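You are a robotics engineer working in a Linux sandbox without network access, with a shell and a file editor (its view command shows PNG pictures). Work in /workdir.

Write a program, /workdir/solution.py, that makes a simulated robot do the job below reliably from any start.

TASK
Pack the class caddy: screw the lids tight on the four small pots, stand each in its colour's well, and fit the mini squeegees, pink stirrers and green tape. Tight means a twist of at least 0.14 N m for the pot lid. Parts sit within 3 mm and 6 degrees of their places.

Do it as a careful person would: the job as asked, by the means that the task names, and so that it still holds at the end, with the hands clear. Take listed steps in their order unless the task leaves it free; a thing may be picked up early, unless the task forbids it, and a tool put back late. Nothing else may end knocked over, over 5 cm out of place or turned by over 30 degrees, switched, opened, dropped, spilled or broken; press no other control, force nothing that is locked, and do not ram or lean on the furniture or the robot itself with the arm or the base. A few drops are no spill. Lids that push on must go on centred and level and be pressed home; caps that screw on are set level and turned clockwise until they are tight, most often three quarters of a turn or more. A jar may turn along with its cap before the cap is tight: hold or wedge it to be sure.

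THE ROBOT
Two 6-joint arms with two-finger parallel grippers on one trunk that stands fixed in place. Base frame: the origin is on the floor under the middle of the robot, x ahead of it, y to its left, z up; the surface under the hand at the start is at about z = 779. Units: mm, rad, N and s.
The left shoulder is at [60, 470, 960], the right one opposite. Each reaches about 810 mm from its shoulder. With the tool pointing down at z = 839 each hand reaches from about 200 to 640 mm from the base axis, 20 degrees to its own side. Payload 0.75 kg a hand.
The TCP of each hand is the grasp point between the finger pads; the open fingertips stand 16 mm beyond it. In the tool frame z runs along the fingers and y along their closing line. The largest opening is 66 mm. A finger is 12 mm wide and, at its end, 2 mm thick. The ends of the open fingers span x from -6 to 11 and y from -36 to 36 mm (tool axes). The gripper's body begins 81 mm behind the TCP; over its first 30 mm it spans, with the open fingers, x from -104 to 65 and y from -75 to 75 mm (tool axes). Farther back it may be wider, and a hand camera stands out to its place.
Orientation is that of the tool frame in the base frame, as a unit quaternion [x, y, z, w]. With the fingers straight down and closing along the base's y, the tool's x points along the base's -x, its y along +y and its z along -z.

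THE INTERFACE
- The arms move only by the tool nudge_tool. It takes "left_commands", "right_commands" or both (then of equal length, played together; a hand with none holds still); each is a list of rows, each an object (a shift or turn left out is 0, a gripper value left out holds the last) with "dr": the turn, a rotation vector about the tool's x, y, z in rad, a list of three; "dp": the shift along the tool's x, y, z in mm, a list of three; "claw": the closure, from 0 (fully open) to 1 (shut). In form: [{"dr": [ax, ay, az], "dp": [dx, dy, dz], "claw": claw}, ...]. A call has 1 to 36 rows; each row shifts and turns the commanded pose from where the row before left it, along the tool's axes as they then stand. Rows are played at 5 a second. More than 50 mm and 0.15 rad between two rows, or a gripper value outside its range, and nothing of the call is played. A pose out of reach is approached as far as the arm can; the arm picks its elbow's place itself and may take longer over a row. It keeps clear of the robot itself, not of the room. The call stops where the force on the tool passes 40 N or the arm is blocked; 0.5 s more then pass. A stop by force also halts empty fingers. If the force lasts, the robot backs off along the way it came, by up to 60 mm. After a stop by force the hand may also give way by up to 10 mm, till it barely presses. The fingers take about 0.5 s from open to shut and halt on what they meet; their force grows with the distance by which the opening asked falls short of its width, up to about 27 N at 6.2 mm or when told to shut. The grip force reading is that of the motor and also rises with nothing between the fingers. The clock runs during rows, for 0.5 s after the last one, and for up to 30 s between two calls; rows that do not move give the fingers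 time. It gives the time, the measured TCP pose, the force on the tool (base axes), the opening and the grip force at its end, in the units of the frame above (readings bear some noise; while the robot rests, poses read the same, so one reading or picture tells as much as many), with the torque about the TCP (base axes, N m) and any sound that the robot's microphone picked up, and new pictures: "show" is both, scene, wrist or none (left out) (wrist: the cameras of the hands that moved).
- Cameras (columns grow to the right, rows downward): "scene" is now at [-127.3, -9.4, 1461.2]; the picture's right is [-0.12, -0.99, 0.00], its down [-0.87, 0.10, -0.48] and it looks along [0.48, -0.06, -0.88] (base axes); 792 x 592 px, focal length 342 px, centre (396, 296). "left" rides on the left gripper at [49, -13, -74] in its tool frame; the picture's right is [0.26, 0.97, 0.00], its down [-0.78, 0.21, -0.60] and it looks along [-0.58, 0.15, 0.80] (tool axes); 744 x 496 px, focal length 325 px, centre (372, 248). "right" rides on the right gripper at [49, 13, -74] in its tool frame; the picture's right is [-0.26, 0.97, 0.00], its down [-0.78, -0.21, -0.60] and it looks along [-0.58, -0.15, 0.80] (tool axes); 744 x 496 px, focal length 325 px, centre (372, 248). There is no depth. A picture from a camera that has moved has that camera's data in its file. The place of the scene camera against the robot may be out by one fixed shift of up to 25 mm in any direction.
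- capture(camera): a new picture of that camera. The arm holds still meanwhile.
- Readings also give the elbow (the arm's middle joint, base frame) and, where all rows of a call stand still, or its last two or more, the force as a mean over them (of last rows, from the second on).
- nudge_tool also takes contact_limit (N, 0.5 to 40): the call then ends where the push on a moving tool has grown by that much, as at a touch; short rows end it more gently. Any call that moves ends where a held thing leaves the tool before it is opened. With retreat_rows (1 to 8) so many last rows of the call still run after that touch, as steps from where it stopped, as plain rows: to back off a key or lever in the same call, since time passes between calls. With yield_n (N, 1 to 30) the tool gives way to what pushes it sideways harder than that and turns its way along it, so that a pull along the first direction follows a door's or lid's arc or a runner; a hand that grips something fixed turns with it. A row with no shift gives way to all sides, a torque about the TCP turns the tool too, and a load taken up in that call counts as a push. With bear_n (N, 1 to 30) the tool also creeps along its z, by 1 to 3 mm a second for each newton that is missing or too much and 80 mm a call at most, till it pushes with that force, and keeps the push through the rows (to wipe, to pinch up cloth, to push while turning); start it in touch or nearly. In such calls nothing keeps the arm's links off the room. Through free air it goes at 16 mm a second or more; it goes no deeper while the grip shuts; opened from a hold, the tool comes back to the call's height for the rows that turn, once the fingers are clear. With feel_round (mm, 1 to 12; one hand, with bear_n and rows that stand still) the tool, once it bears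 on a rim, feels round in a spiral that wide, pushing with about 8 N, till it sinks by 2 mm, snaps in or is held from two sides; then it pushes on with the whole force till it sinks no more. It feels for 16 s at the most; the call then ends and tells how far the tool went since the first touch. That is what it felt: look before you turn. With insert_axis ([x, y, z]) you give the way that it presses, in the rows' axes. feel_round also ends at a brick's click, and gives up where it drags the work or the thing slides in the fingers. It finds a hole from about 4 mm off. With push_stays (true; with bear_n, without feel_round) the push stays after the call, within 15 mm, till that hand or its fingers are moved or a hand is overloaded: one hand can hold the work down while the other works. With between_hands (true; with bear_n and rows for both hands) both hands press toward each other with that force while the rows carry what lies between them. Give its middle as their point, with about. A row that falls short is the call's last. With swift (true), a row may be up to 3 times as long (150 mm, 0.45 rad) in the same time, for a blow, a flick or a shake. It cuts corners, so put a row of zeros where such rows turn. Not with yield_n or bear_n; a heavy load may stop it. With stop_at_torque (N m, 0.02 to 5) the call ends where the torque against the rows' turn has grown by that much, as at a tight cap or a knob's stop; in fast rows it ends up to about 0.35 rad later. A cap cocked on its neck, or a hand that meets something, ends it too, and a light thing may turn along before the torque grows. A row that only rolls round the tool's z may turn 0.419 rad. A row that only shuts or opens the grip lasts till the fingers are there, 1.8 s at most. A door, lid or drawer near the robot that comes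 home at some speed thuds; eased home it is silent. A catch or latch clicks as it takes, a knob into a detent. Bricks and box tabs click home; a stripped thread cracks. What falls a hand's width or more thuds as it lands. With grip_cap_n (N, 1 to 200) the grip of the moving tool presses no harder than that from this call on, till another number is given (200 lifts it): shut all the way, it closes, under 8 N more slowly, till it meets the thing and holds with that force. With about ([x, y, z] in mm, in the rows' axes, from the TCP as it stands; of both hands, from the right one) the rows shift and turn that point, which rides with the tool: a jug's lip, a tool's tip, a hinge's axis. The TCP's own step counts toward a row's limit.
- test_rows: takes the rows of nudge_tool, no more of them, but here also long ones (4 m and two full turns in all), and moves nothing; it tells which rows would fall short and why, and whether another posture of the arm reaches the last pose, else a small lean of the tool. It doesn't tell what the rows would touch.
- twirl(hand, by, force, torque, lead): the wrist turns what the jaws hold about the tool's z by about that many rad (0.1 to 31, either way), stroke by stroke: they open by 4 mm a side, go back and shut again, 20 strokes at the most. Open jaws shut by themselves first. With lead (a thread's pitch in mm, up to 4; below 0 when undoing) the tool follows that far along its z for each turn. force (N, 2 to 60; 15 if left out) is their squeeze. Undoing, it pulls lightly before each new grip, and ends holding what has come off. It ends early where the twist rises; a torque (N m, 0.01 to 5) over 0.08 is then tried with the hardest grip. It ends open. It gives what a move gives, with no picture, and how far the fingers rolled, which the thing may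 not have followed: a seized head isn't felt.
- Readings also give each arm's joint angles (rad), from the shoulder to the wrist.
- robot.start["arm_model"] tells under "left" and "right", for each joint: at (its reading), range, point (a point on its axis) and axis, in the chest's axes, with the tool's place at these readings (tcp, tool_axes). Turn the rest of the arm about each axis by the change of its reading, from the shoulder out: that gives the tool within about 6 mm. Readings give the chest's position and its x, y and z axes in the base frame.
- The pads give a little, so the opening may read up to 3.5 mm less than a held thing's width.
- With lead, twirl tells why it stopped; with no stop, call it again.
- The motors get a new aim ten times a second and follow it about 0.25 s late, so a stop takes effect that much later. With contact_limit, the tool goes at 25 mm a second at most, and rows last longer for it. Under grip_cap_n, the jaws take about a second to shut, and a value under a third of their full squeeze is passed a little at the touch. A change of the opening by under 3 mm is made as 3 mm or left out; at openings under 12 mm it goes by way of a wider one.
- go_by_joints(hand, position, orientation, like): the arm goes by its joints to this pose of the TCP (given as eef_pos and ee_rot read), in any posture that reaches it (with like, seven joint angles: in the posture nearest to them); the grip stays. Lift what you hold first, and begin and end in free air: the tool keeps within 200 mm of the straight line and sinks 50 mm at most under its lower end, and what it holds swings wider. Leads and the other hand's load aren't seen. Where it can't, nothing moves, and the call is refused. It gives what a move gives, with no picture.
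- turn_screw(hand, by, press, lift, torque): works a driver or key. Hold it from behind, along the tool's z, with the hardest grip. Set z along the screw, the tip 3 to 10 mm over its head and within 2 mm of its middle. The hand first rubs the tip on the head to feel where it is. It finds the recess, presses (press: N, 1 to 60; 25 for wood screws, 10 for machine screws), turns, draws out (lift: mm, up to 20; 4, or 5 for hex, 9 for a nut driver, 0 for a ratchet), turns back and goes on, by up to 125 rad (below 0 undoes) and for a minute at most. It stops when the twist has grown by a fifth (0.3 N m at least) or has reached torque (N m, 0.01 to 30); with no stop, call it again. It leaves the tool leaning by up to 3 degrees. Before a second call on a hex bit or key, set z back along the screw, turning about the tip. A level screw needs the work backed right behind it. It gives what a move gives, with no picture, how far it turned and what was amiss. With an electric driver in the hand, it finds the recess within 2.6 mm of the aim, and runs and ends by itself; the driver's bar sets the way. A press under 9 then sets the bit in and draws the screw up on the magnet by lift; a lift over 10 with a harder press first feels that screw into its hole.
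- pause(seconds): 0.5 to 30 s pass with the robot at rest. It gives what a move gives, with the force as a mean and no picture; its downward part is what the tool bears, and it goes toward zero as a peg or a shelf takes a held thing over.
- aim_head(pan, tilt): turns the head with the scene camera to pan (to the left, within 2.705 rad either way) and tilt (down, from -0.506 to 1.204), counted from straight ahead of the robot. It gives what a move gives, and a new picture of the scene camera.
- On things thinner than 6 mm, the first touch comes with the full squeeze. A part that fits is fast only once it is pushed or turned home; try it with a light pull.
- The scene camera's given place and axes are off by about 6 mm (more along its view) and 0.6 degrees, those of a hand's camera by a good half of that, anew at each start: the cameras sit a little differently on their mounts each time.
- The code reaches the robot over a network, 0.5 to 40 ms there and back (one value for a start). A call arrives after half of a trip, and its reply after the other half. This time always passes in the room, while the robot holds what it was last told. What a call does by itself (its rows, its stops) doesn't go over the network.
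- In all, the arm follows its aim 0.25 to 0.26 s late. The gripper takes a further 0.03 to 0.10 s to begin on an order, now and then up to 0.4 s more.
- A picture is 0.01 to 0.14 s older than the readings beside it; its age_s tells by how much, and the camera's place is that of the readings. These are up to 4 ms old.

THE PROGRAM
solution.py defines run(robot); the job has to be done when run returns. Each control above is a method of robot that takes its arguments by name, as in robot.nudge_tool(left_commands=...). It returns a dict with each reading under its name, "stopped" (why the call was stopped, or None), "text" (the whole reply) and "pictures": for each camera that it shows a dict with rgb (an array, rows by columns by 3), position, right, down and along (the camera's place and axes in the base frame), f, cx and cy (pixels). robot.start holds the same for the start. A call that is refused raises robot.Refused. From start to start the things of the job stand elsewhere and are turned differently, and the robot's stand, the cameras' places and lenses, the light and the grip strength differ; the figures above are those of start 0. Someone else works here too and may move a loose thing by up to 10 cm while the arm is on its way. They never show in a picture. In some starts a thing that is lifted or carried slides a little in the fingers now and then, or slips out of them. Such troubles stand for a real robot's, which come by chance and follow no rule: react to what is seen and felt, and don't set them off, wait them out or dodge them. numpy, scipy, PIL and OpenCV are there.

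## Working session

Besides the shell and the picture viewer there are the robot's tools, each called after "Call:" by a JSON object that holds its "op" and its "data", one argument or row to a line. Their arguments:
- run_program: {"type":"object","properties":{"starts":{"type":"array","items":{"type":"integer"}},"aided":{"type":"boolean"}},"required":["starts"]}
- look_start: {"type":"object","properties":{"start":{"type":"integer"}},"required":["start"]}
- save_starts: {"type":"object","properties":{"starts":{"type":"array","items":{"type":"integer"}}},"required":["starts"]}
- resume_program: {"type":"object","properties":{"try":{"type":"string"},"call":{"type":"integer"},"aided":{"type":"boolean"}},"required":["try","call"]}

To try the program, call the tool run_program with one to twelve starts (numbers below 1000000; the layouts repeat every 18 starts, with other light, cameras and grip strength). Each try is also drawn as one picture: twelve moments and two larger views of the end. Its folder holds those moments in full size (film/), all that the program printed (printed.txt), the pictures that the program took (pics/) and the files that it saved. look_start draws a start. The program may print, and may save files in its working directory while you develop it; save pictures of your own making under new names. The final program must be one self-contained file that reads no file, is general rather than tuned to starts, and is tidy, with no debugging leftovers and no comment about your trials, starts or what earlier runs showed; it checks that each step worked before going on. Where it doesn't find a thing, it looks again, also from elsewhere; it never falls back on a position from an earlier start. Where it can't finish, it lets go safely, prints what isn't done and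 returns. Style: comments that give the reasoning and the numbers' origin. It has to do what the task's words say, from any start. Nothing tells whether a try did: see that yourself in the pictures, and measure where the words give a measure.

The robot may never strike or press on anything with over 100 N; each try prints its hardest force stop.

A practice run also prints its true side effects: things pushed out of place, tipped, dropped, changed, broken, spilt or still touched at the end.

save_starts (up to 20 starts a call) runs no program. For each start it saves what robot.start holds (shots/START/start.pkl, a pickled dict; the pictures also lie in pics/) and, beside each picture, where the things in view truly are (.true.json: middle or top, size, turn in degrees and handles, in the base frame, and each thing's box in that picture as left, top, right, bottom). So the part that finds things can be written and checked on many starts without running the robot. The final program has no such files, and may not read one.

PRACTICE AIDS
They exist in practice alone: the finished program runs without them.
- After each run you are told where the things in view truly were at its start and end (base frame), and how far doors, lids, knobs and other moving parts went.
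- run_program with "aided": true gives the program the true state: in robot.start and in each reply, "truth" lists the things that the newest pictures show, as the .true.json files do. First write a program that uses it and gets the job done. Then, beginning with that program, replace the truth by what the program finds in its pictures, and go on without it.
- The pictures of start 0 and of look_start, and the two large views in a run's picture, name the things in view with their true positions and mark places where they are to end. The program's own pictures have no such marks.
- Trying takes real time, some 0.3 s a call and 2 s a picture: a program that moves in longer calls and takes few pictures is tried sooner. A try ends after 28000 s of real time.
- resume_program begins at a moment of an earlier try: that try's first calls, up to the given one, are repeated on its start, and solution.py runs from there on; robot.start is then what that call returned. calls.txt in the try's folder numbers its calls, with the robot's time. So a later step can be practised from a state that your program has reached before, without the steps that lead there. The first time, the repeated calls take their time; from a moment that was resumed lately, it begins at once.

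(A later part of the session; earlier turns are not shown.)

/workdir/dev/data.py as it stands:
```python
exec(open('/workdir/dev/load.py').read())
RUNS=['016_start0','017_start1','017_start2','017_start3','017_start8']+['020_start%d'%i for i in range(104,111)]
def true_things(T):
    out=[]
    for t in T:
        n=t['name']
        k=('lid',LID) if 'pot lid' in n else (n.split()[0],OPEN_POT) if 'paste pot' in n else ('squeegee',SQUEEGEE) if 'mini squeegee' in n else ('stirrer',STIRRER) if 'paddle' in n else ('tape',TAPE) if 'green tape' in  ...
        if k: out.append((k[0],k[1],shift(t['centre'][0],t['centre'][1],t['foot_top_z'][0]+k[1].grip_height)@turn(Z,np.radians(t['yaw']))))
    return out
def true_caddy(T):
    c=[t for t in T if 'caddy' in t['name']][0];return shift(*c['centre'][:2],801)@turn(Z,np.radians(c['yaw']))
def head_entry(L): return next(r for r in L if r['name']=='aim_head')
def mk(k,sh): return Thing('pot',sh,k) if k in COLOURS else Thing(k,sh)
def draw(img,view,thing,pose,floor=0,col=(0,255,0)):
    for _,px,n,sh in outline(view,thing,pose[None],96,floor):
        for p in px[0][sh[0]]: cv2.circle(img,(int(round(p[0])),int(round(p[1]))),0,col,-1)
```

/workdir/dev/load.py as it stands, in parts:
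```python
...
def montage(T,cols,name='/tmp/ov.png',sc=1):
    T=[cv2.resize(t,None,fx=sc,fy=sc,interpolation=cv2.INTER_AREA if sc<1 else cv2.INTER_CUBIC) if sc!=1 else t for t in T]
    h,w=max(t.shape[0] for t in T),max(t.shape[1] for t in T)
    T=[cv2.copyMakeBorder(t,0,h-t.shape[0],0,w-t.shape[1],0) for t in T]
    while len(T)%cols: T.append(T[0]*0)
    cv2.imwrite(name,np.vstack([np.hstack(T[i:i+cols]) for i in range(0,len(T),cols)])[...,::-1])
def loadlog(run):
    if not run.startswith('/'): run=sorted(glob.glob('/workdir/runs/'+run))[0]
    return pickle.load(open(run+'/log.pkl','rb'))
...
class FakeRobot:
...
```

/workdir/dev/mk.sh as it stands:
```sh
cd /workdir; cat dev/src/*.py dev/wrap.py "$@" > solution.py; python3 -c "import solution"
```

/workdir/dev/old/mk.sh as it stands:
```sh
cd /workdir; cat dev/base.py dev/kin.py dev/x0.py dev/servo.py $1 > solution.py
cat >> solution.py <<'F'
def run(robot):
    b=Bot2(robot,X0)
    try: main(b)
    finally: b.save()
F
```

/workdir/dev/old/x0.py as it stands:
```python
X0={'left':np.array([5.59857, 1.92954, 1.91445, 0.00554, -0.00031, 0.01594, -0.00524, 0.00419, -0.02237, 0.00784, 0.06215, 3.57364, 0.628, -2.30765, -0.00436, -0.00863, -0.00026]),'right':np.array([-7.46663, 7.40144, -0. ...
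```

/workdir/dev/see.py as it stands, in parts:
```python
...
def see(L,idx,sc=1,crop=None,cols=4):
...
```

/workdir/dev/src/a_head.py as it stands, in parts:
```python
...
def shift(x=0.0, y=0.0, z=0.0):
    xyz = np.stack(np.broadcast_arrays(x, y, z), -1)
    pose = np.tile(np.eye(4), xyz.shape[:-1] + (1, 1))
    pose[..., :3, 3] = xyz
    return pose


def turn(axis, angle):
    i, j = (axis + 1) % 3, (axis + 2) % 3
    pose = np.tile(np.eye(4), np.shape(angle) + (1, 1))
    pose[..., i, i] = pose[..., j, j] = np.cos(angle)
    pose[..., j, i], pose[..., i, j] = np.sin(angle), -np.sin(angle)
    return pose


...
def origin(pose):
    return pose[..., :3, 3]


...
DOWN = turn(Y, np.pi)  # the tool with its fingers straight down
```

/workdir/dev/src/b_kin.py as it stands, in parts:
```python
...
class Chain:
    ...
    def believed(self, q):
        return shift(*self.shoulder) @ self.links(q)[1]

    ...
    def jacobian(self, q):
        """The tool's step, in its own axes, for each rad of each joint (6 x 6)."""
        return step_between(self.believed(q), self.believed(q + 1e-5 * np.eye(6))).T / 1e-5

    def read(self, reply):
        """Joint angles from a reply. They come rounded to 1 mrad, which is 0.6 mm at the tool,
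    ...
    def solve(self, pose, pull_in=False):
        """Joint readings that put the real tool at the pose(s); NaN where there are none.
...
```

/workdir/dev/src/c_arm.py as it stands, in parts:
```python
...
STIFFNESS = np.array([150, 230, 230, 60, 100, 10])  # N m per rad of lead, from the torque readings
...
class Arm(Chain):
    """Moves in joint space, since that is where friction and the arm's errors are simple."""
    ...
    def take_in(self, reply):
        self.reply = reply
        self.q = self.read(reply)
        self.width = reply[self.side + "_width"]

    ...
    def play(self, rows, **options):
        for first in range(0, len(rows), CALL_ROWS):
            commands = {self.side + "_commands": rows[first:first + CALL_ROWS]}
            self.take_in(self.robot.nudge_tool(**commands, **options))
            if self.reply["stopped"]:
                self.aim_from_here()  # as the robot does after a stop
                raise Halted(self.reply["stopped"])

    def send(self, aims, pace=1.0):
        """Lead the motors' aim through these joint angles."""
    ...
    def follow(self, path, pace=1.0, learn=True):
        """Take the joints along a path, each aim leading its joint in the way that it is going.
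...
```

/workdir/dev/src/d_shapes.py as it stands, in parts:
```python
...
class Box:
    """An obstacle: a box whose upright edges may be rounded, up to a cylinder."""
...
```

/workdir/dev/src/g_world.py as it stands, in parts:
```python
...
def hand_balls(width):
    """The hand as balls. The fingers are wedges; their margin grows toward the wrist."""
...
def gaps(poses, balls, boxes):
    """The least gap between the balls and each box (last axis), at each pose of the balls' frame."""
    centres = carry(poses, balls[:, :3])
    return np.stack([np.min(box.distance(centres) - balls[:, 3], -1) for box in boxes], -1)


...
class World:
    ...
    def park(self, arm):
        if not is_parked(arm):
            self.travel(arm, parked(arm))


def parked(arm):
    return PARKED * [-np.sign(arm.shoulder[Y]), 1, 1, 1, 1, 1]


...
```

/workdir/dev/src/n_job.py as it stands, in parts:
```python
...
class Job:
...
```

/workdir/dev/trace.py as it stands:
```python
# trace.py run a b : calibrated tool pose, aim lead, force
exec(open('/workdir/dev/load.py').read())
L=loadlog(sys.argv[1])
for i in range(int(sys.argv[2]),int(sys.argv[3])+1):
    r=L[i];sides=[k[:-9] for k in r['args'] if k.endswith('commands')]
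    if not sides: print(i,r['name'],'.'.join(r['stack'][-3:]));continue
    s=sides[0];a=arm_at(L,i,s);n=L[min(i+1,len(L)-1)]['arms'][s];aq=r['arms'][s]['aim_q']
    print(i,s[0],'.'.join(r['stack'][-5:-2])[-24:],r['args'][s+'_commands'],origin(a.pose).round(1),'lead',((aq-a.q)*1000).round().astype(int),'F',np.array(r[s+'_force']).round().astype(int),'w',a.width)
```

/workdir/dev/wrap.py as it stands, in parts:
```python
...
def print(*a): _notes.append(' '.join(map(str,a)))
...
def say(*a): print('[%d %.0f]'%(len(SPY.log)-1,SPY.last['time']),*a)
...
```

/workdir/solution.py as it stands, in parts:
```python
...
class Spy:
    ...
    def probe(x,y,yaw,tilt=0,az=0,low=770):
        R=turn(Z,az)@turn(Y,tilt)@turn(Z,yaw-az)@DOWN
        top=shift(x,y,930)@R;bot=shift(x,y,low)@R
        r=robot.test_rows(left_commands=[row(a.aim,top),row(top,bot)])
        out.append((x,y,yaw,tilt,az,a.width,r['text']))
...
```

```bash
cd /workdir; cat runs/026_start18/notes.txt; python3 - <<'E'
import pickle,re,numpy as np
P=pickle.load(open('/workdir/runs/026_start18/probe.pkl','rb'))
print(P[3][-1][:600]);print(P[57][-1][:300])
last=None
for x,y,yaw,t,az,w,txt in P:
    if (x,y,round(w))!=last: print('\n',x,y,round(w),end=': ');last=(x,y,round(w))
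    m=re.findall(r"row (\d): ([a-z' ]+)[^)]*?short by ([\d.]+)",txt)
    print('%d=%s'%(round(np.degrees(yaw)),'/'.join('%s%s%.0f'%('r1' if a=='1' else '','' if 'body' in b else '?',770+float(c)) for a,b,c in m) or '-'),end=' ')
E
```

```text
[104 8] after go [ 2.33  0.32  5.43  0.    0.01 -0.  ] [ -4.5   -0.61 -17.35   4.12   4.97  -1.74] None
[105 8] after still [ 2.31  0.22  5.23  0.    0.01 -0.  ] [ -2.15  -0.6  -16.73   2.13   3.57   1.12]
[106 9] after nudge [ 2.22  0.24  5.03  0.    0.01 -0.  ] [ -2.17  -0.71 -15.93   2.11   3.38   1.11]
[108 11] after go [ 2.66 -0.05  6.73  0.    0.01  0.  ] [ -2.11  -0.34 -22.42   3.68   7.49  -2.07] None
[109 11] after still [2.27 0.02 5.73 0.   0.01 0.  ] [ -1.8   -0.36 -19.01   2.24   6.91  -2.01]
[110 12] after nudge [2.17 0.04 5.53 0.   0.01 0.  ] [ -1.82  -0.68 -17.7    2.22   6.51  -2.01]
[112 14] after go [ 2.53 -0.23  5.83  0.    0.02  0.01] [ -1.3   -3.58 -15.87   2.16   0.27  -7.1 ] None
[113 14] after still [ 2.43 -0.21  5.63  0.    0.02  0.  ] [ -1.42  -4.07 -14.16   2.19  -1.47  -1.93]
[114 15] after nudge [ 2.33 -0.19  5.53  0.    0.02  0.  ] [ -1.45  -5.06 -13.54   2.17  -1.59  -1.93]
[114 15] end; cpu 0 pictures 3
left hand would fall short: row 2 (row 2: the arm would meet the robot's body; short by 80.0 mm and 0.0 rad; no clear posture reaches the last pose from here)
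every row is in reach

 170 232 66: -180=850 -150=851 -120=849 -90=850 -60=850 -30=850 0=850 30=850 60=850 90=849 120=- 150=- 
 190 232 66: -180=811 -150=851 -120=849 -90=850 -60=850 -30=850 0=816 30=850 60=850 90=849 120=- 150=- 
 210 232 66: -180=- -150=818 -120=838 -90=847 -60=848 -30=820 0=- 30=821 60=849 90=848 120=- 150=- 
 230 232 66: -180=- -150=- -120=803 -90=801 -60=805 -30=- 0=- 30=- 60=804 90=800 120=803 150=- 
 250 232 66: -180=- -150=- -120=- -90=- -60=- -30=- 0=- 30=- 60=- 90=- 120=- 150=- 
 190 0 66: -90=846 0=811 90=845 
 230 0 66: -90=797 0=- 90=795 
 190 100 66: -90=847 0=814 90=848 
 230 100 66: -90=798 0=- 90=797 
 190 320 66: -90=851 0=817 90=850 
 230 320 66: -90=803 0=- 90=801 
 190 400 66: -90=891 0=834 90=886 
 230 400 66: -90=805 0=- 90=805 
 190 232 0: -90=815 -45=828 0=815 45=827 90=814 
 210 232 0: -90=- -45=789 0=- 45=788 90=- 
 230 232 0: -90=- -45=- 0=- 45=- 90=- 
```

```bash
cd /workdir; python3 - <<'E'
__name__='x'
exec(open('/workdir/dev/see.py').read())
import re
P=pickle.load(open('/workdir/runs/026_start18/probe.pkl','rb'))
for x0,z0 in (172,834),(176,835),(180,836):
    g=[];free=[]
    for x,y,yaw,t,az,w,txt in P:
        m=re.findall(r"row (\d): ([a-z' ]+)[^)]*?short by ([\d.]+)",txt)
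        if len(m)==1 and y<390 and 'body' in m[0][1]: g.append(gaps(shift(x,y,770+float(m[0][2]))@turn(Z,yaw)@DOWN,hand_balls(w),[Box(np.eye(4),(-500,-1500,0),(x0,1500,z0))])[0])
    print(x0,z0,np.percentile(g,[0,25,50,75,100]))
T=[]
for run,idx in ('025_start19',(680,694,719,739,822)),('025_start20',(596,719,733)):
    L=loadlog(run);idx=[next(k for k in range(i,0,-1) if L[k]['pictures']) for i in idx];see(L,idx,0.6,cols=1);im=cv2.imread('/tmp/ov.png')[...,::-1];T+=np.split(im,len(idx))
montage(T,4)
E
```

```text
172 834 [-6.39 -0.84  0.27  1.8   7.99]
176 835 [-8.66 -2.86 -1.83 -0.84  3.95]
180 836 [-11.3   -6.44  -3.86  -1.84  -0.05]
```

View /tmp/ov.png

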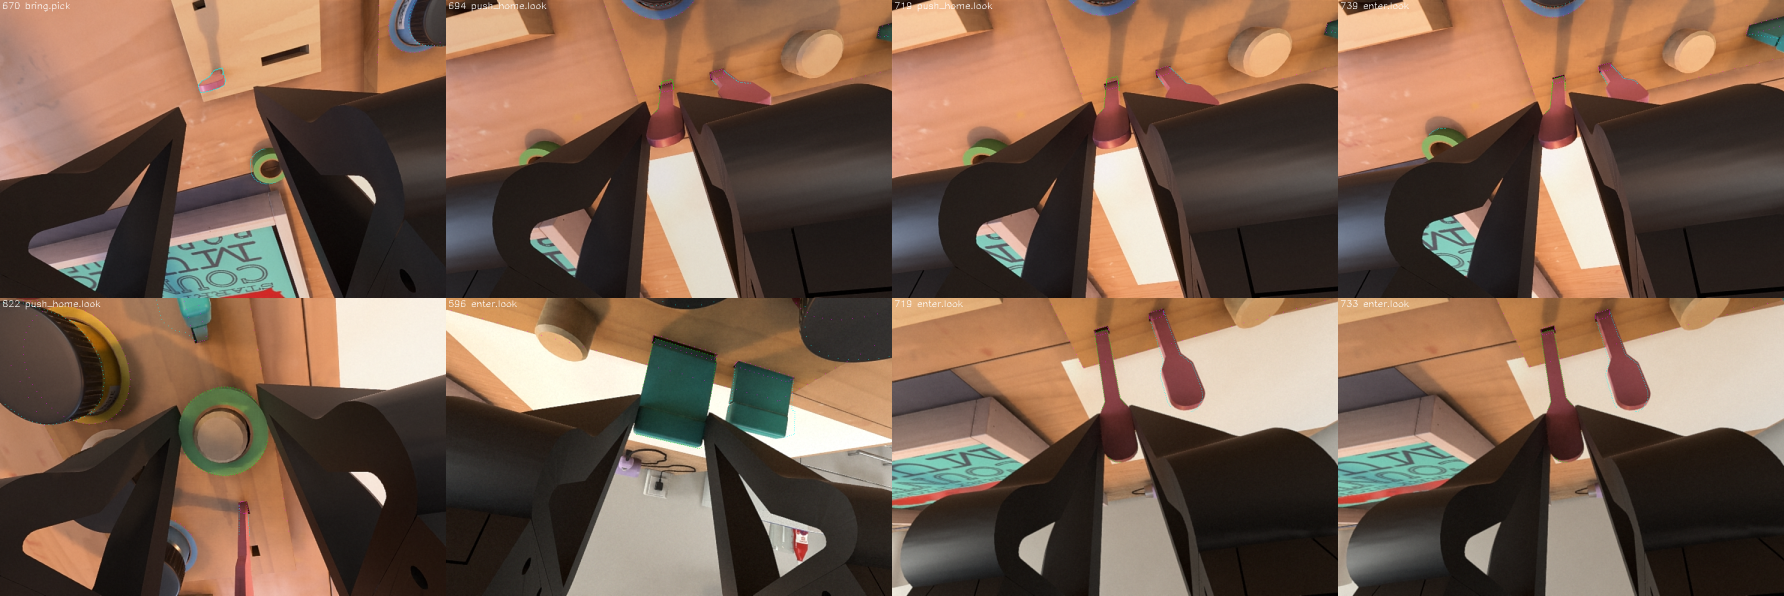

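```bash
cd /workdir; python3 dev/trace.py 025_start19 412 437 | cut -c1-130;  python3 dev/trace.py 025_start20 672 697| cut -c1-130
```

```text
412 l pick.slide.follow 1 [327.2  48.1 835. ] lead [ -1 -23 -18   6  11 -15] F [-1  0 -8] w 44.5
413 l run.travel.follow 2 [326.2  47.9 870.2] lead [ -1 -22 -19  10  12 -14] F [ 0  0 -7] w 44.5
414 l run.travel.follow 7 [441.3  24.3 869.3] lead [  2   5 -12   4   3  -9] F [-13  17  -2] w 44.5
415 l run.travel.follow 1 [441.2  24.4 856.8] lead [ 2 13 -5  5 -2 -7] F [ 2 -3  4] w 44.5
416 capture run.look.hand_view
417 l settle.slide.follow 1 [440.5  23.3 844. ] lead [ 4  7  3  4 -5 -4] F [ 3 -4  3] w 44.5
418 l settle.slide.follow 1 [440.8  24.9 842.6] lead [  4 -31  -1   6  -5  -7] F [ 3 -4 -6] w 44.5
419 l settle.slide.follow 1 [442.7  22.8 847.9] lead [  4 -29  -6   7  -7  -3] F [ 1 -1 -6] w 44.5
420 l settle.slide.follow 1 [442.3  24.7 843.5] lead [ 2 10 -8  7  6 -9] F [ 0 -1  2] w 44.5
421 l settle.slide.follow 1 [440.3  25.3 843.4] lead [ -3  10 -20   8   8  -7] F [-11  13   0] w 44.5
422 l settle.slide.follow 1 [440.   24.8 843.8] lead [ -2  10 -22   8   6  -5] F [-12  16  -1] w 44.5
423 capture enter.look.hand_view
424 l run.slide.follow 1 [439.6  24.8 847.3] lead [ -1 -26 -16   8   1  -5] F [ 0 -1 -7] w 44.5
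425 l settle.slide.follow 1 [441.   23.6 844.6] lead [  5   8 -16   4  -2  -4] F [-11  13   0] w 44.5
426 l settle.slide.follow 1 [443.2  24.5 845.3] lead [  2 -31   2   9  -4  -6] F [  9 -12  -4] w 44.5
427 l settle.slide.follow 1 [441.2  22.7 845.4] lead [  0 -33   2   9  -6  -6] F [ 2 -2 -7] w 44.5
428 l settle.slide.follow 1 [441.6  23.1 845.8] lead [  5 -34   6  10 -10  -2] F [ 1 -2 -6] w 44.5
429 l settle.slide.follow 1 [442.3  24.  846.2] lead [  4 -34   6  10 -11  -2] F [ 1 -1 -6] w 44.5
430 l settle.slide.follow 1 [442.6  23.9 847.7] lead [  3 -32   9  11 -11  -2] F [ 10 -13  -4] w 44.5
431 capture enter.look.hand_view
432 l enter.slide.follow 1 [442.3  24.2 841.1] lead [-2 16  4  8 -9 -9] F [-2  3  2] w 44.5
433 l run.enter.follow 13 [442.4  23.1 836.1] lead [  4  13 -26   6  10  -2] F [-14  16   0] w 44.5
434 l push_home.slide.follow 1 [442.   23.5 828.1] lead [ 0 20 -6  6  3 -2] F [  9 -10  11] w 44.5
435 capture push_home.look.hand_view
436 l pack.run.let_go 2 [440.9  24.6 823.1] lead [ 0 13 -9  6  4 -6] F [0 0 3] w 51.7
437 l let_go.slide.follow 4 [439.7  32.4 876.9] lead [ -1 -15 -29  11  10 -11] F [ 1  0 -6] w 51.7
672 r pick.slide.follow 4 [ 530.9 -209.8  900.6] lead [  0 -15 -10  -7   7  -2] F [ 2  1 -8] w 14.9
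673 r run.travel.follow 1 [ 530.5 -209.5  916.4] lead [  0 -18  -7  -6   1   1] F [ 1  0 -8] w 14.9
674 r run.travel.follow 8 [576.6 -41.3 918.5] lead [-1  6  0 -4 -5  1] F [-12 -13  -2] w 14.9
675 r run.travel.follow 1 [578.2 -43.2 893.5] lead [-3  8  9 -7 -5  1] F [1 3 4] w 14.9
676 capture run.look.hand_view
677 r settle.slide.follow 1 [576.1 -43.9 877.4] lead [-4  5 -1  0  2 -2] F [5 5 3] w 14.9
678 r settle.slide.follow 1 [577.1 -44.1 880.5] lead [ -1   5  -3 -10  -1   2] F [-13 -14   0] w 14.9
679 r settle.slide.follow 1 [577.1 -43.4 881.1] lead [  5   5   9 -16  -4   7] F [4 4 3] w 14.9
680 r settle.slide.follow 1 [577.6 -44.1 878.1] lead [ 5  4 -2 -9  6  4] F [7 7 1] w 14.9
681 r settle.slide.follow 1 [577.3 -43.2 883.2] lead [  5 -29   6 -11  -9   9] F [ 6  6 -5] w 14.9
682 r settle.slide.follow 1 [578.2 -42.7 885.6] lead [  5 -26  11 -13  -3   7] F [11 11 -4] w 14.9
683 capture enter.look.hand_view
684 r run.slide.follow 1 [578.  -42.8 885.8] lead [  4 -25  12 -13  -5   7] F [11 11 -4] w 14.9
685 r settle.slide.follow 1 [576.8 -43.3 882.9] lead [ -2 -25   8 -15  -5   4] F [18 20 -3] w 14.9
686 r settle.slide.follow 1 [577.3 -43.9 880.6] lead [ -2   7   3 -11   0   7] F [-8 -8  0] w 14.9
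687 r settle.slide.follow 1 [577.7 -44.1 879.8] lead [-2  5  1 -6 -4  4] F [-14 -15   0] w 14.9
688 r settle.slide.follow 1 [577.5 -44.  880.1] lead [ -2 -29   8  -6  -6   2] F [ 8  7 -6] w 14.9
689 r settle.slide.follow 1 [577.1 -44.3 880.2] lead [ -2 -29   8  -7  -7   4] F [ 5  6 -5] w 14.9
690 r settle.slide.follow 1 [577.2 -44.1 881.6] lead [ -2 -27  10  -7  -7   7] F [15 17 -2] w 14.9
691 capture enter.look.hand_view
692 r enter.slide.follow 1 [577.4 -43.8 875.4] lead [ -1 -24  11  -8  -5   1] F [18 19 -2] w 14.9
693 r run.enter.follow 13 [577.2 -43.4 870.7] lead [  5  15 -20  -2  10  -3] F [-13 -14   1] w 14.9
694 r push_home.slide.follow 1 [577.1 -43.7 863.8] lead [ 4 11  6 -6 -3  1] F [1 0 3] w 15.0
695 capture push_home.look.hand_view
696 r pack.run.let_go 2 [576.5 -43.6 861.6] lead [  4   9   6 -11  -3   5] F [-5 -5  2] w 22.1
697 r let_go.slide.follow 4 [547.3 -45.  901.9] lead [  2 -22   6  -6   5   5] F [14 14 -2] w 22.1
```

```bash
cd /workdir; cat > /tmp/b.py <<'E'
exec(open('/workdir/dev/load.py').read())
D=[]
for run in '023_start0','025_start18','025_start19','025_start20':
    L=loadlog(run)
    if run=='025_start18': L=L[:181]+[r for r in L[181:] if 'right_commands' in r['args'] or r['name']!='nudge_tool']
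    A={s:Arm(FakeRobot(L[0]),s) for s in('left','right')};prev={}
    for i,r in enumerate(L):
        sides=[k[:-9] for k in r['args'] if k.endswith('commands')]
        if not sides: continue
        s=sides[0];a=A[s];q0=r['arms'][s]['q'];q=a.read(r);aq=r['arms'][s]['aim_q'];st=r['stack']
        if r['stopped']: continue
        if not('settle' in st or 'travel' in st or ('slide' in st and 'let_go' in st)): continue
        W=np.r_[r[s+'_force'],r[s+'_ft_torque']];P=a.believed(q);J=a.jacobian(q)
        tau=J.T@np.r_[P[:3,:3].T@W[:3]/1000,P[:3,:3].T@W[3:]]
        D.append((run[4:]+s[0],q,(q-q0)*1000,(aq-q)*1000,tau,r['args'][s+'_commands'],'settle' in st))
pickle.dump(D,open('/tmp/D.pkl','wb'))
E
python3 /tmp/b.py; cat > /tmp/c.py <<'E'
exec(open('/workdir/dev/load.py').read())
D=pickle.load(open('/tmp/D.pkl','rb'))
for j in range(5):
  print('joint',j)
  for key in sorted({d[0] for d in D}):
    R=[d for d in D if d[0]==key and abs(d[2][j])>2 and abs(d[2][j])<40 and d[5]<=2]
    if len(R)<15: continue
    q=np.array([d[1] for d in R]);s=np.sign([d[2][j] for d in R]);y=np.array([d[3][j] for d in R]);t=np.array([d[4][j] for d in R])
    g={1:np.sin(q[:,1]+0.2)+0.6*np.sin(q[:,1]+q[:,2]),2:np.sin(q[:,1]+q[:,2])}.get(j,np.sin(q[:,1]+q[:,2]+q[:,4]));g=g-g.mean()
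    def reg(y,*c):
        A=np.stack(c,1);x=np.linalg.lstsq(A,y,rcond=None)[0];return x.round(1),round(float(np.std(y-A@x)),1)
    print('  ',key,len(R),'centre,half',*reg(y,s*0+1,s),' +posture',*reg(y,s*0+1,s,g,g*s),' torque as lead',*reg(-t/STIFFNESS[j]*1000,s*0+1,s),'lead~tau',*reg(y,s*0+1,-t/STIFFNESS[j]*1000))
E
python3 /tmp/c.py
```

```text
joint 0
   start0l 20 centre,half [-0.6  1.9] 2.0  +posture [-0.6  1.9 -1.5 -0.7] 2.0  torque as lead [0.2 1. ] 3.1 lead~tau [-0.5  0.3] 2.6
   start0r 19 centre,half [0.2 1.7] 1.5  +posture [ 0.2  1.6  3.9 -1.1] 1.3  torque as lead [-1.2  2.5] 7.2 lead~tau [0.3 0.2] 1.8
   start18r 21 centre,half [0.3 2.3] 1.5  +posture [ 0.4  2.3  2.6 -1. ] 1.4  torque as lead [0.7 2. ] 9.2 lead~tau [-0.   0.1] 2.6
   start19l 54 centre,half [0.8 1.7] 2.3  +posture [0.7 1.7 0.2 2.2] 2.2  torque as lead [-0.2  0.9] 3.6 lead~tau [1.  0.1] 2.8
   start19r 55 centre,half [-0.7  2.2] 4.1  +posture [-0.8  2.   4.3  4.2] 4.0  torque as lead [ 0.4 -0.3] 4.7 lead~tau [-0.9  0.3] 4.4
   start20l 41 centre,half [0.2 1.9] 1.7  +posture [ 0.2  1.8  2.2 -0.9] 1.6  torque as lead [0.3 0.6] 7.8 lead~tau [0.1 0.1] 2.4
   start20r 25 centre,half [0.4 3.3] 1.5  +posture [ 0.4  3.3  0.1 -1.1] 1.4  torque as lead [-1.  -0.4] 6.3 lead~tau [-0.8 -0. ] 3.4
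joint 1
   start0l 20 centre,half [-7.7 14.4] 4.9  +posture [ -7.5  13.9 -21.8   4.7] 2.6  torque as lead [-0.9  4.3] 5.1 lead~tau [-4.7  1.4] 11.7
   start0r 38 centre,half [-14.9  15.2] 9.8  +posture [-15.1  14.  -35.9   1.2] 6.2  torque as lead [-1.2 -0.1] 8.2 lead~tau [-18.1   0. ] 17.8
   start18l 18 centre,half [-8.8 15.9] 5.0  +posture [ -7.6  13.9 -22.9   7.3] 1.9  torque as lead [-1.8  7.7] 4.2 lead~tau [-4.7  1.6] 8.6
   start18r 16 centre,half [-16.9  15.8] 7.7  +posture [-15.2  18.5 -62.8 -19.5] 4.8  torque as lead [0.9 5.1] 8.4 lead~tau [-22.    0.8] 14.4
   start19l 90 centre,half [-7.2 17.1] 5.7  +posture [ -6.9  16.5 -27.6   9.3] 4.0  torque as lead [-1.7  2.6] 7.0 lead~tau [-2.4  0.8] 16.5
   start19r 85 centre,half [-15.4  15.9] 7.8  +posture [-15.4  15.7 -23.9   5.8] 4.7  torque as lead [-0.9  2.4] 7.3 lead~tau [-16.2   0.5] 17.2
   start20l 72 centre,half [-12.3  17. ] 5.8  +posture [-11.9  16.5 -30.6  11.1] 4.2  torque as lead [-0.7  4.4] 5.5 lead~tau [-7.6  1.3] 14.4
   start20r 67 centre,half [-8.8 15.4] 4.2  +posture [ -8.8  15.3 -20.1   5.6] 3.0  torque as lead [-1.2  3.3] 6.2 lead~tau [-2.7  0.9] 13.4
joint 2
   start0l 23 centre,half [ 1. 10.] 8.8  +posture [ 0.9 10.  24.8 59.5] 7.4  torque as lead [-0.4 10.8] 5.9 lead~tau [1.7 0.8] 9.3
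   start0r 36 centre,half [9.6 4.9] 10.3  +posture [ 10.    4.1  40.8 -11.2] 8.5  torque as lead [-0.2 12.9] 9.9 lead~tau [10.   0.3] 10.5
   start18l 17 centre,half [0.4 9.2] 3.3  +posture [ 1.   8.8 -5.3 16.6] 3.1  torque as lead [-0.8  8.9] 3.1 lead~tau [1.7 0.9] 4.7
   start18r 17 centre,half [9.6 4.5] 7.6  +posture [  9.1   5.1  79.8 -29.2] 4.7  torque as lead [2.7 8.4] 6.4 lead~tau [8.8 0.4] 7.3
   start19l 83 centre,half [-3.9  7.4] 8.1  +posture [-3.9  7.4 12.5  0.9] 8.1  torque as lead [-0.7 12.6] 7.3 lead~tau [-3.2  0.5] 8.5
   start19r 101 centre,half [8.5 8.6] 8.4  +posture [ 8.5  8.2 34.9  6.5] 7.4  torque as lead [ 1.5 12.7] 6.8 lead~tau [7.8 0.6] 8.2
   start20l 67 centre,half [3.6 6.5] 6.5  +posture [ 3.6  6.4 23.6 -6. ] 6.4  torque as lead [-0.7  9.1] 7.4 lead~tau [4.3 0.6] 6.1
   start20r 80 centre,half [3.  4.5] 9.2  +posture [  3.3   3.7  35.2 -11.7] 8.4  torque as lead [-1.4  8.9] 8.3 lead~tau [3.7 0.5] 8.3
joint 3
   start0l 22 centre,half [-1.7  2.1] 6.9  +posture [-1.7  2.  27.4  1.2] 6.0  torque as lead [-0.5 -1.2] 4.8 lead~tau [-1.7 -0.2] 7.2
   start0r 35 centre,half [1.3 2.4] 4.0  +posture [ 1.3  2.4  3.4 -3.2] 3.9  torque as lead [-1.2 -1.6] 4.3 lead~tau [ 0.6 -0.2] 4.6
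   start18r 25 centre,half [-0.4  2.7] 6.9  +posture [-0.3  2.6  5.5 -5. ] 6.6  torque as lead [-1.9  2. ] 5.4 lead~tau [-0.8  0.1] 7.4
   start19l 67 centre,half [5.3 2.2] 4.8  +posture [5.3 2.4 4.8 1.4] 4.6  torque as lead [ 0.2 -0.1] 3.0 lead~tau [ 5.1 -0.2] 5.2
   start19r 81 centre,half [-1.2  3.5] 5.4  +posture [ -1.2   3.2 -12.5  -1.3] 4.7  torque as lead [-0.5  0.6] 4.5 lead~tau [-1.3  0.3] 6.3
   start20l 76 centre,half [10.9 -0.3] 8.5  +posture [ 10.7   0.2  37.9 -11.1] 6.3  torque as lead [-0.2  0.1] 3.4 lead~tau [10.8  0.1] 8.5
   start20r 60 centre,half [-5.4  2. ] 6.3  +posture [-5.8  1.6 -5.6 -6.1] 5.7  torque as lead [ 0.2 -0. ] 4.5 lead~tau [-6.1  0.4] 6.3
joint 4
   start0l 22 centre,half [-2.   2.9] 4.9  +posture [-1.9  2.7 13.3 -8.1] 4.3  torque as lead [ 0.  -6.6] 15.3 lead~tau [-2.2 -0.1] 5.6
   start0r 31 centre,half [-8.3 -0.6] 5.0  +posture [ -8.4  -0.8 -16.8  -6.5] 3.9  torque as lead [  6.1 -16.6] 27.9 lead~tau [-7.8 -0. ] 5.0
   start18r 18 centre,half [-7.6  1.4] 4.9  +posture [-7.6  1.6 -5.6  4. ] 4.6  torque as lead [16.7 -4.6] 18.0 lead~tau [-5.5 -0.1] 4.3
   start19l 73 centre,half [-1.6  2.6] 5.8  +posture [-1.6  2.6  0.7  1.1] 5.8  torque as lead [ -2.1 -11.4] 22.6 lead~tau [-2.1 -0.1] 5.8
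   start19r 105 centre,half [-7.7  1.7] 6.2  +posture [ -7.7   1.6 -13.5  -1.4] 5.6  torque as lead [  8.  -10.1] 23.5 lead~tau [-7.5 -0.1] 6.3
   start20l 85 centre,half [-5.5  2.4] 3.9  +posture [-5.5  2.5 -5.1 -4.7] 3.8  torque as lead [ 4.5 -4.4] 20.7 lead~tau [-6. -0.] 4.4
   start20r 79 centre,half [-2.2  1. ] 5.6  +posture [-2.2  1.  -1.7 -2.4] 5.5  torque as lead [ -0.2 -11.6] 20.2 lead~tau [-2.1 -0. ] 5.6
```

```bash
cd /workdir; cat > dev/exp/band.py <<'E'
def main(robot):
    j=Job(robot);w=j.world
    for a in w.arms: w.park(a)
    def cyc(a,tag):
        out={1:[],-1:[]}
        base=a.aim_q.copy()
        for k in range(6):
            s=1-2*(k%2)
            a.send([base+s*np.array([10,25,25,12,12,10])/1000]);r=[(a.aim_q-a.q)*1000]
            a.play([{}]*2);r.append((a.aim_q-a.q)*1000)
            a.play([{}]*8);r.append((a.aim_q-a.q)*1000)
            out[s].append(r)
        a.send([base])
        u,d=np.array(out[1]),np.array(out[-1])
        say(a.side,tag)
        for t in range(3): print('     centre',((u+d)[:,t].mean(0)/2).round(1),'half',((u-d)[:,t].mean(0)/2).round(1),'sd',np.sqrt((u[:,t].var(0,ddof=1)+d[:,t].var(0,ddof=1))/2).round(1))
    for a in w.arms:
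        sg=np.sign(a.shoulder[Y])
        poses=[shift(440,sg*30,900)@turn(Z,0.3)@DOWN, shift(300,sg*200,900)@turn(Z,-sg*1.5)@DOWN, shift(560,sg*20,930)@turn(Z,0)@turn(Y,-0.7)@DOWN]
        for sync in (0,1):
            for k,p in enumerate(poses):
                a.follow([a.solve(p)],learn=False);cyc(a,'pose %d sync %d'%(k,sync))
            r=robot.go_by_joints(hand=a.side,position=origin(a.aim).tolist(),orientation=Rotation.from_matrix(a.aim[:3,:3]).as_quat().tolist(),like=a.reply[a.side+'_joint angles']);a.take_in(r)
        a.follow([parked(a)],learn=False)
E
sh dev/mk.sh dev/exp/band.py
```

```text
(no output)
```

Call:
{"op": "run_program", "data": {
  "starts": [19],
  "aided": true
}}

```text
start 19: the program ran to its end; ended at 339 s after 248 calls; force stops 0; side effects: none; picture: runs/027_start19/film.png
truly, at the start (base frame, mm): class caddy middle [465.0, -65.0, 800.0], turned -90.0 degrees; red paste pot middle [334.0, 108.0, 797.0], turned -61.0 degrees; yellow paste pot middle [480.0, 191.0, 797.0], turned -166.0 degrees; white paste pot middle [347.0, 184.0, 797.0], turned 91.0 degrees; blue paste pot middle [461.0, 118.0, 797.0], turned -71.0 degrees; mini squeegee middle [383.0, -259.0, 810.0], turned -94.0 degrees; paddle stirrer middle [379.0, -316.0, 826.0], turned -94.0 degrees; mini squeegee middle [433.0, -263.0, 810.0], turned -94.0 degrees; paddle stirrer middle [428.0, -320.0, 826.0], turned -94.0 degrees; green tape roll middle [547.0, -300.0, 787.0], turned 97.0 degrees; pot lid middle [315.0, 6.0, 785.0], turned 123.0 degrees; pot lid middle [331.0, -161.0, 785.0], turned -115.0 degrees; pot lid middle [305.0, -301.0, 785.0], turned 82.0 degrees; pot lid middle [449.0, -395.0, 785.0], turned -136.0 degrees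; drying block middle [406.0, -285.0, 793.0], turned -94.0 degrees
truly, at the end (base frame, mm): class caddy middle [465.0, -65.0, 800.0], turned -90.0 degrees; red paste pot middle [334.0, 108.0, 797.0], turned -61.0 degrees; yellow paste pot middle [480.0, 191.0, 797.0], turned -166.0 degrees; white paste pot middle [347.0, 184.0, 797.0], turned 91.0 degrees; blue paste pot middle [461.0, 118.0, 797.0], turned -71.0 degrees; mini squeegee middle [383.0, -259.0, 810.0], turned -94.0 degrees; paddle stirrer middle [379.0, -316.0, 826.0], turned -94.0 degrees; mini squeegee middle [433.0, -263.0, 810.0], turned -94.0 degrees; paddle stirrer middle [428.0, -320.0, 826.0], turned -94.0 degrees; green tape roll middle [547.0, -300.0, 787.0], turned 97.0 degrees; pot lid middle [315.0, 6.0, 785.0], turned 123.0 degrees; pot lid middle [331.0, -161.0, 785.0], turned -115.0 degrees; pot lid middle [305.0, -301.0, 785.0], turned 82.0 degrees; pot lid middle [449.0, -395.0, 785.0], turned -136.0 degrees; drying block middle [406.0, -285.0, 793.0], turned -94.0 degrees
setbacks 0 not done 0
```

```bash
cd /workdir; cat $(ls -d runs/* | tail -1)/notes.txt
```

```text
[22 32] left pose 0 sync 0
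     centre [ -2.1 -11.8  10.1   7.9  -6.4   0.9] half [-0.7 20.5 -6.1  3.7  8.2  0.2] sd [ 3.5 12.8 25.6  2.5 11.5  4.5]
     centre [ -2.3 -11.9  11.    7.8  -7.    0.6] half [-0.7 19.5 -6.7  3.6  7.4 -0. ] sd [ 3.4 13.7 26.9  2.3 12.9  5. ]
     centre [ -2.4 -11.8  11.    7.8  -7.    0.6] half [-0.8 18.6 -7.2  3.6  7.4 -0. ] sd [ 3.5 13.9 27.2  2.5 13.   5. ]
[42 59] left pose 1 sync 0
     centre [-5.5  0.8 -4.   6.   1.8 -8.1] half [ 2.  11.8  7.4  2.9  6.2  1.9] sd [3.2 3.4 3.9 2.8 4.8 4.1]
     centre [-5.3  0.7 -4.   5.5  2.3 -8.1] half [ 2.2 11.2  4.7  2.3  5.9  1.9] sd [2.9 3.4 4.2 2.4 4.6 4.1]
     centre [-5.3  1.  -3.8  5.4  2.2 -8.2] half [ 2.2 10.7  3.4  2.4  5.8  1.9] sd [3.  3.4 4.4 2.5 4.5 4.1]
[62 87] left pose 2 sync 0
     centre [  0.8 -17.1  17.4  12.8 -13.2  -4.7] half [ 1.  19.4  0.   0.9  5.5  3.4] sd [ 2.2  9.3 19.5  2.8  8.1  5.8]
     centre [  1.1 -17.3  17.8  12.2 -13.4  -4.7] half [ 0.5 18.7 -2.5 -0.3  5.7  3.3] sd [ 1.7  9.1 19.7  3.2  8.3  5.8]
     centre [  1.1 -17.   18.2  12.1 -13.7  -4.7] half [ 0.4 17.8 -3.4 -0.4  5.4  3.4] sd [ 1.7  9.1 19.6  3.   8.6  5.9]
[83 114] left pose 0 sync 1
     centre [ -2.7 -20.6 -14.2   0.7   4.1  -3.1] half [ 0.3 15.3  6.6  2.4  2.   2.2] sd [ 2.3 18.4 33.8  1.6 15.3  2.8]
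     centre [ -2.7 -21.3 -12.4   0.9   3.1  -3.1] half [ 0.5 14.1  5.3  1.5  1.5  2.1] sd [ 2.2 17.7 35.4  0.9 15.8  2.8]
     centre [ -2.6 -21.1 -12.1   0.8   2.8  -3.1] half [ 0.5 13.3  4.5  1.2  1.4  2.2] sd [ 2.2 18.  36.5  1.5 17.1  2.8]
[103 141] left pose 1 sync 1
     centre [  0.9 -17.9  -2.1  -0.7  -1.2   1.8] half [ 2.2 12.7  7.3  4.5  6.1  2.1] sd [1.8 5.  4.1 2.3 2.5 1.1]
     centre [  1.1 -17.9  -2.4  -0.6  -1.1   1.7] half [ 1.9 12.1  5.2  3.9  5.5  1. ] sd [1.5 4.9 4.3 2.8 3.3 1.5]
     centre [  1.1 -17.8  -2.2  -0.7  -1.1   1.8] half [ 1.7 11.5  3.8  3.9  4.9  1. ] sd [1.6 5.2 4.5 2.7 3.8 1.4]
[123 169] left pose 2 sync 1
     centre [  0.5 -21.6 -13.4   1.    0.7   1.4] half [ 0.3 20.1 -1.3  1.9  6.5  4.1] sd [ 2.1 12.  24.2  4.9 13.2  9.2]
     centre [  0.3 -21.8 -13.3   1.    0.6   0.6] half [ 0.1 19.  -2.8  1.4  5.3  3. ] sd [ 1.8 11.6 23.9  4.4 13.   8.6]
     centre [  0.3 -21.3 -14.1   1.1   0.4   0.3] half [ 0.1 18.2 -4.3  1.3  5.   2.7] sd [ 1.9 11.9 24.4  4.4 12.6  8.3]
[145 201] right pose 0 sync 0
     centre [  1.6 -45.6  64.3   4.1 -35.8   3.6] half [ 0.3 16.5  1.7  3.2  1.5  2.3] sd [ 1.4 23.  46.6  1.6 26.1  2.6]
     centre [  1.2 -45.9  65.3   4.5 -35.9   3.3] half [ 0.  16.2 -0.3  2.9  1.9  1.9] sd [ 1.2 22.3 45.   1.1 25.9  2.8]
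     centre [  1.1 -45.5  65.    4.6 -35.9   3.4] half [-0.  15.4 -0.7  2.7  1.4  1.9] sd [ 1.1 22.4 45.   1.2 25.3  2.9]
[165 226] right pose 1 sync 0
     centre [ 1.2 -1.4 -0.1  4.2 -6.4 -0.1] half [ 1.5 12.1  6.5  3.7  4.6  2.8] sd [4.2 3.7 2.3 2.7 1.7 4.7]
     centre [ 0.8 -1.4 -0.1  4.1 -6.7 -0.2] half [ 1.1 11.6  4.5  3.   4.3  1.7] sd [3.5 3.4 1.7 2.1 1.6 3.8]
     centre [ 0.7 -1.2 -0.   4.3 -6.7 -0.2] half [ 1.1 11.4  2.7  2.6  4.3  1.7] sd [3.6 3.7 1.6 2.5 1.7 3.8]
[185 254] right pose 2 sync 0
     centre [  1.7 -29.9  29.8  -6.  -15.3  12.4] half [ -0.6  25.9 -10.5   4.7   9.2  -4.9] sd [ 1.7  7.6 17.3  2.2  8.9  4.5]
     centre [  1.6 -29.8  29.5  -6.  -15.2  12. ] half [ -0.7  22.9 -11.3   4.7   7.6  -5.3] sd [ 1.7  9.7 19.3  2.1 11.   4.3]
     centre [  1.6 -29.5  29.9  -6.  -15.4  12. ] half [ -0.8  21.9 -11.5   4.6   7.7  -5.3] sd [ 1.6  9.6 19.9  2.2 11.   4.2]
[206 281] right pose 0 sync 1
     centre [  0.8 -24.   -9.5   1.6  -1.    0.5] half [-0.3 18.2 -0.2  3.5  5.7  2.6] sd [ 1.1 13.1 25.6  2.  11.5  1.7]
     centre [  0.7 -23.9  -9.5   1.1  -0.7   0.5] half [-0.6 16.6 -1.7  2.9  3.7  2.4] sd [ 1.2 15.3 27.4  1.8 14.5  1.8]
     centre [  0.7 -23.6  -9.3   1.2  -0.8   0.5] half [-0.5 15.9 -2.4  2.5  3.8  2.4] sd [ 1.2 15.4 28.7  1.3 14.7  1.8]
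[226 307] right pose 1 sync 1
     centre [ -0.9 -12.9  -9.8   1.    0.2  -1.7] half [ 3.2 10.1  8.3  3.3  5.5  3.6] sd [2.7 4.  8.1 1.5 5.9 3. ]
     centre [ -1.2 -13.4  -8.7   0.9  -0.8  -1.5] half [2.7 9.4 6.5 2.7 4.3 3.5] sd [1.9 4.4 7.6 1.6 6.8 3.1]
     centre [ -1.2 -13.   -8.5   1.2  -0.9  -1.6] half [2.7 8.7 5.4 2.3 4.3 3.6] sd [1.8 4.5 7.9 1.5 7.  3.1]
[246 335] right pose 2 sync 1
     centre [  2.3 -12.7 -28.6  -2.1   6.5  -2. ] half [ 0.9 14.5 12.9  1.9  2.1  4.8] sd [ 2.3 13.8 20.8  3.5  7.1  7.2]
     centre [  2.2 -12.8 -29.1  -1.8   6.2  -1.5] half [ 0.8 13.4 11.3  1.5  1.3  4.7] sd [ 2.4 14.  20.6  3.8  7.3  7.3]
     centre [  2.3 -12.3 -29.4  -2.    6.4  -1.5] half [ 0.7 12.5 10.3  1.1  1.   4.7] sd [ 2.4 14.2 21.1  4.1  7.8  7.2]
[248 339] end; cpu 1 pictures 3
```

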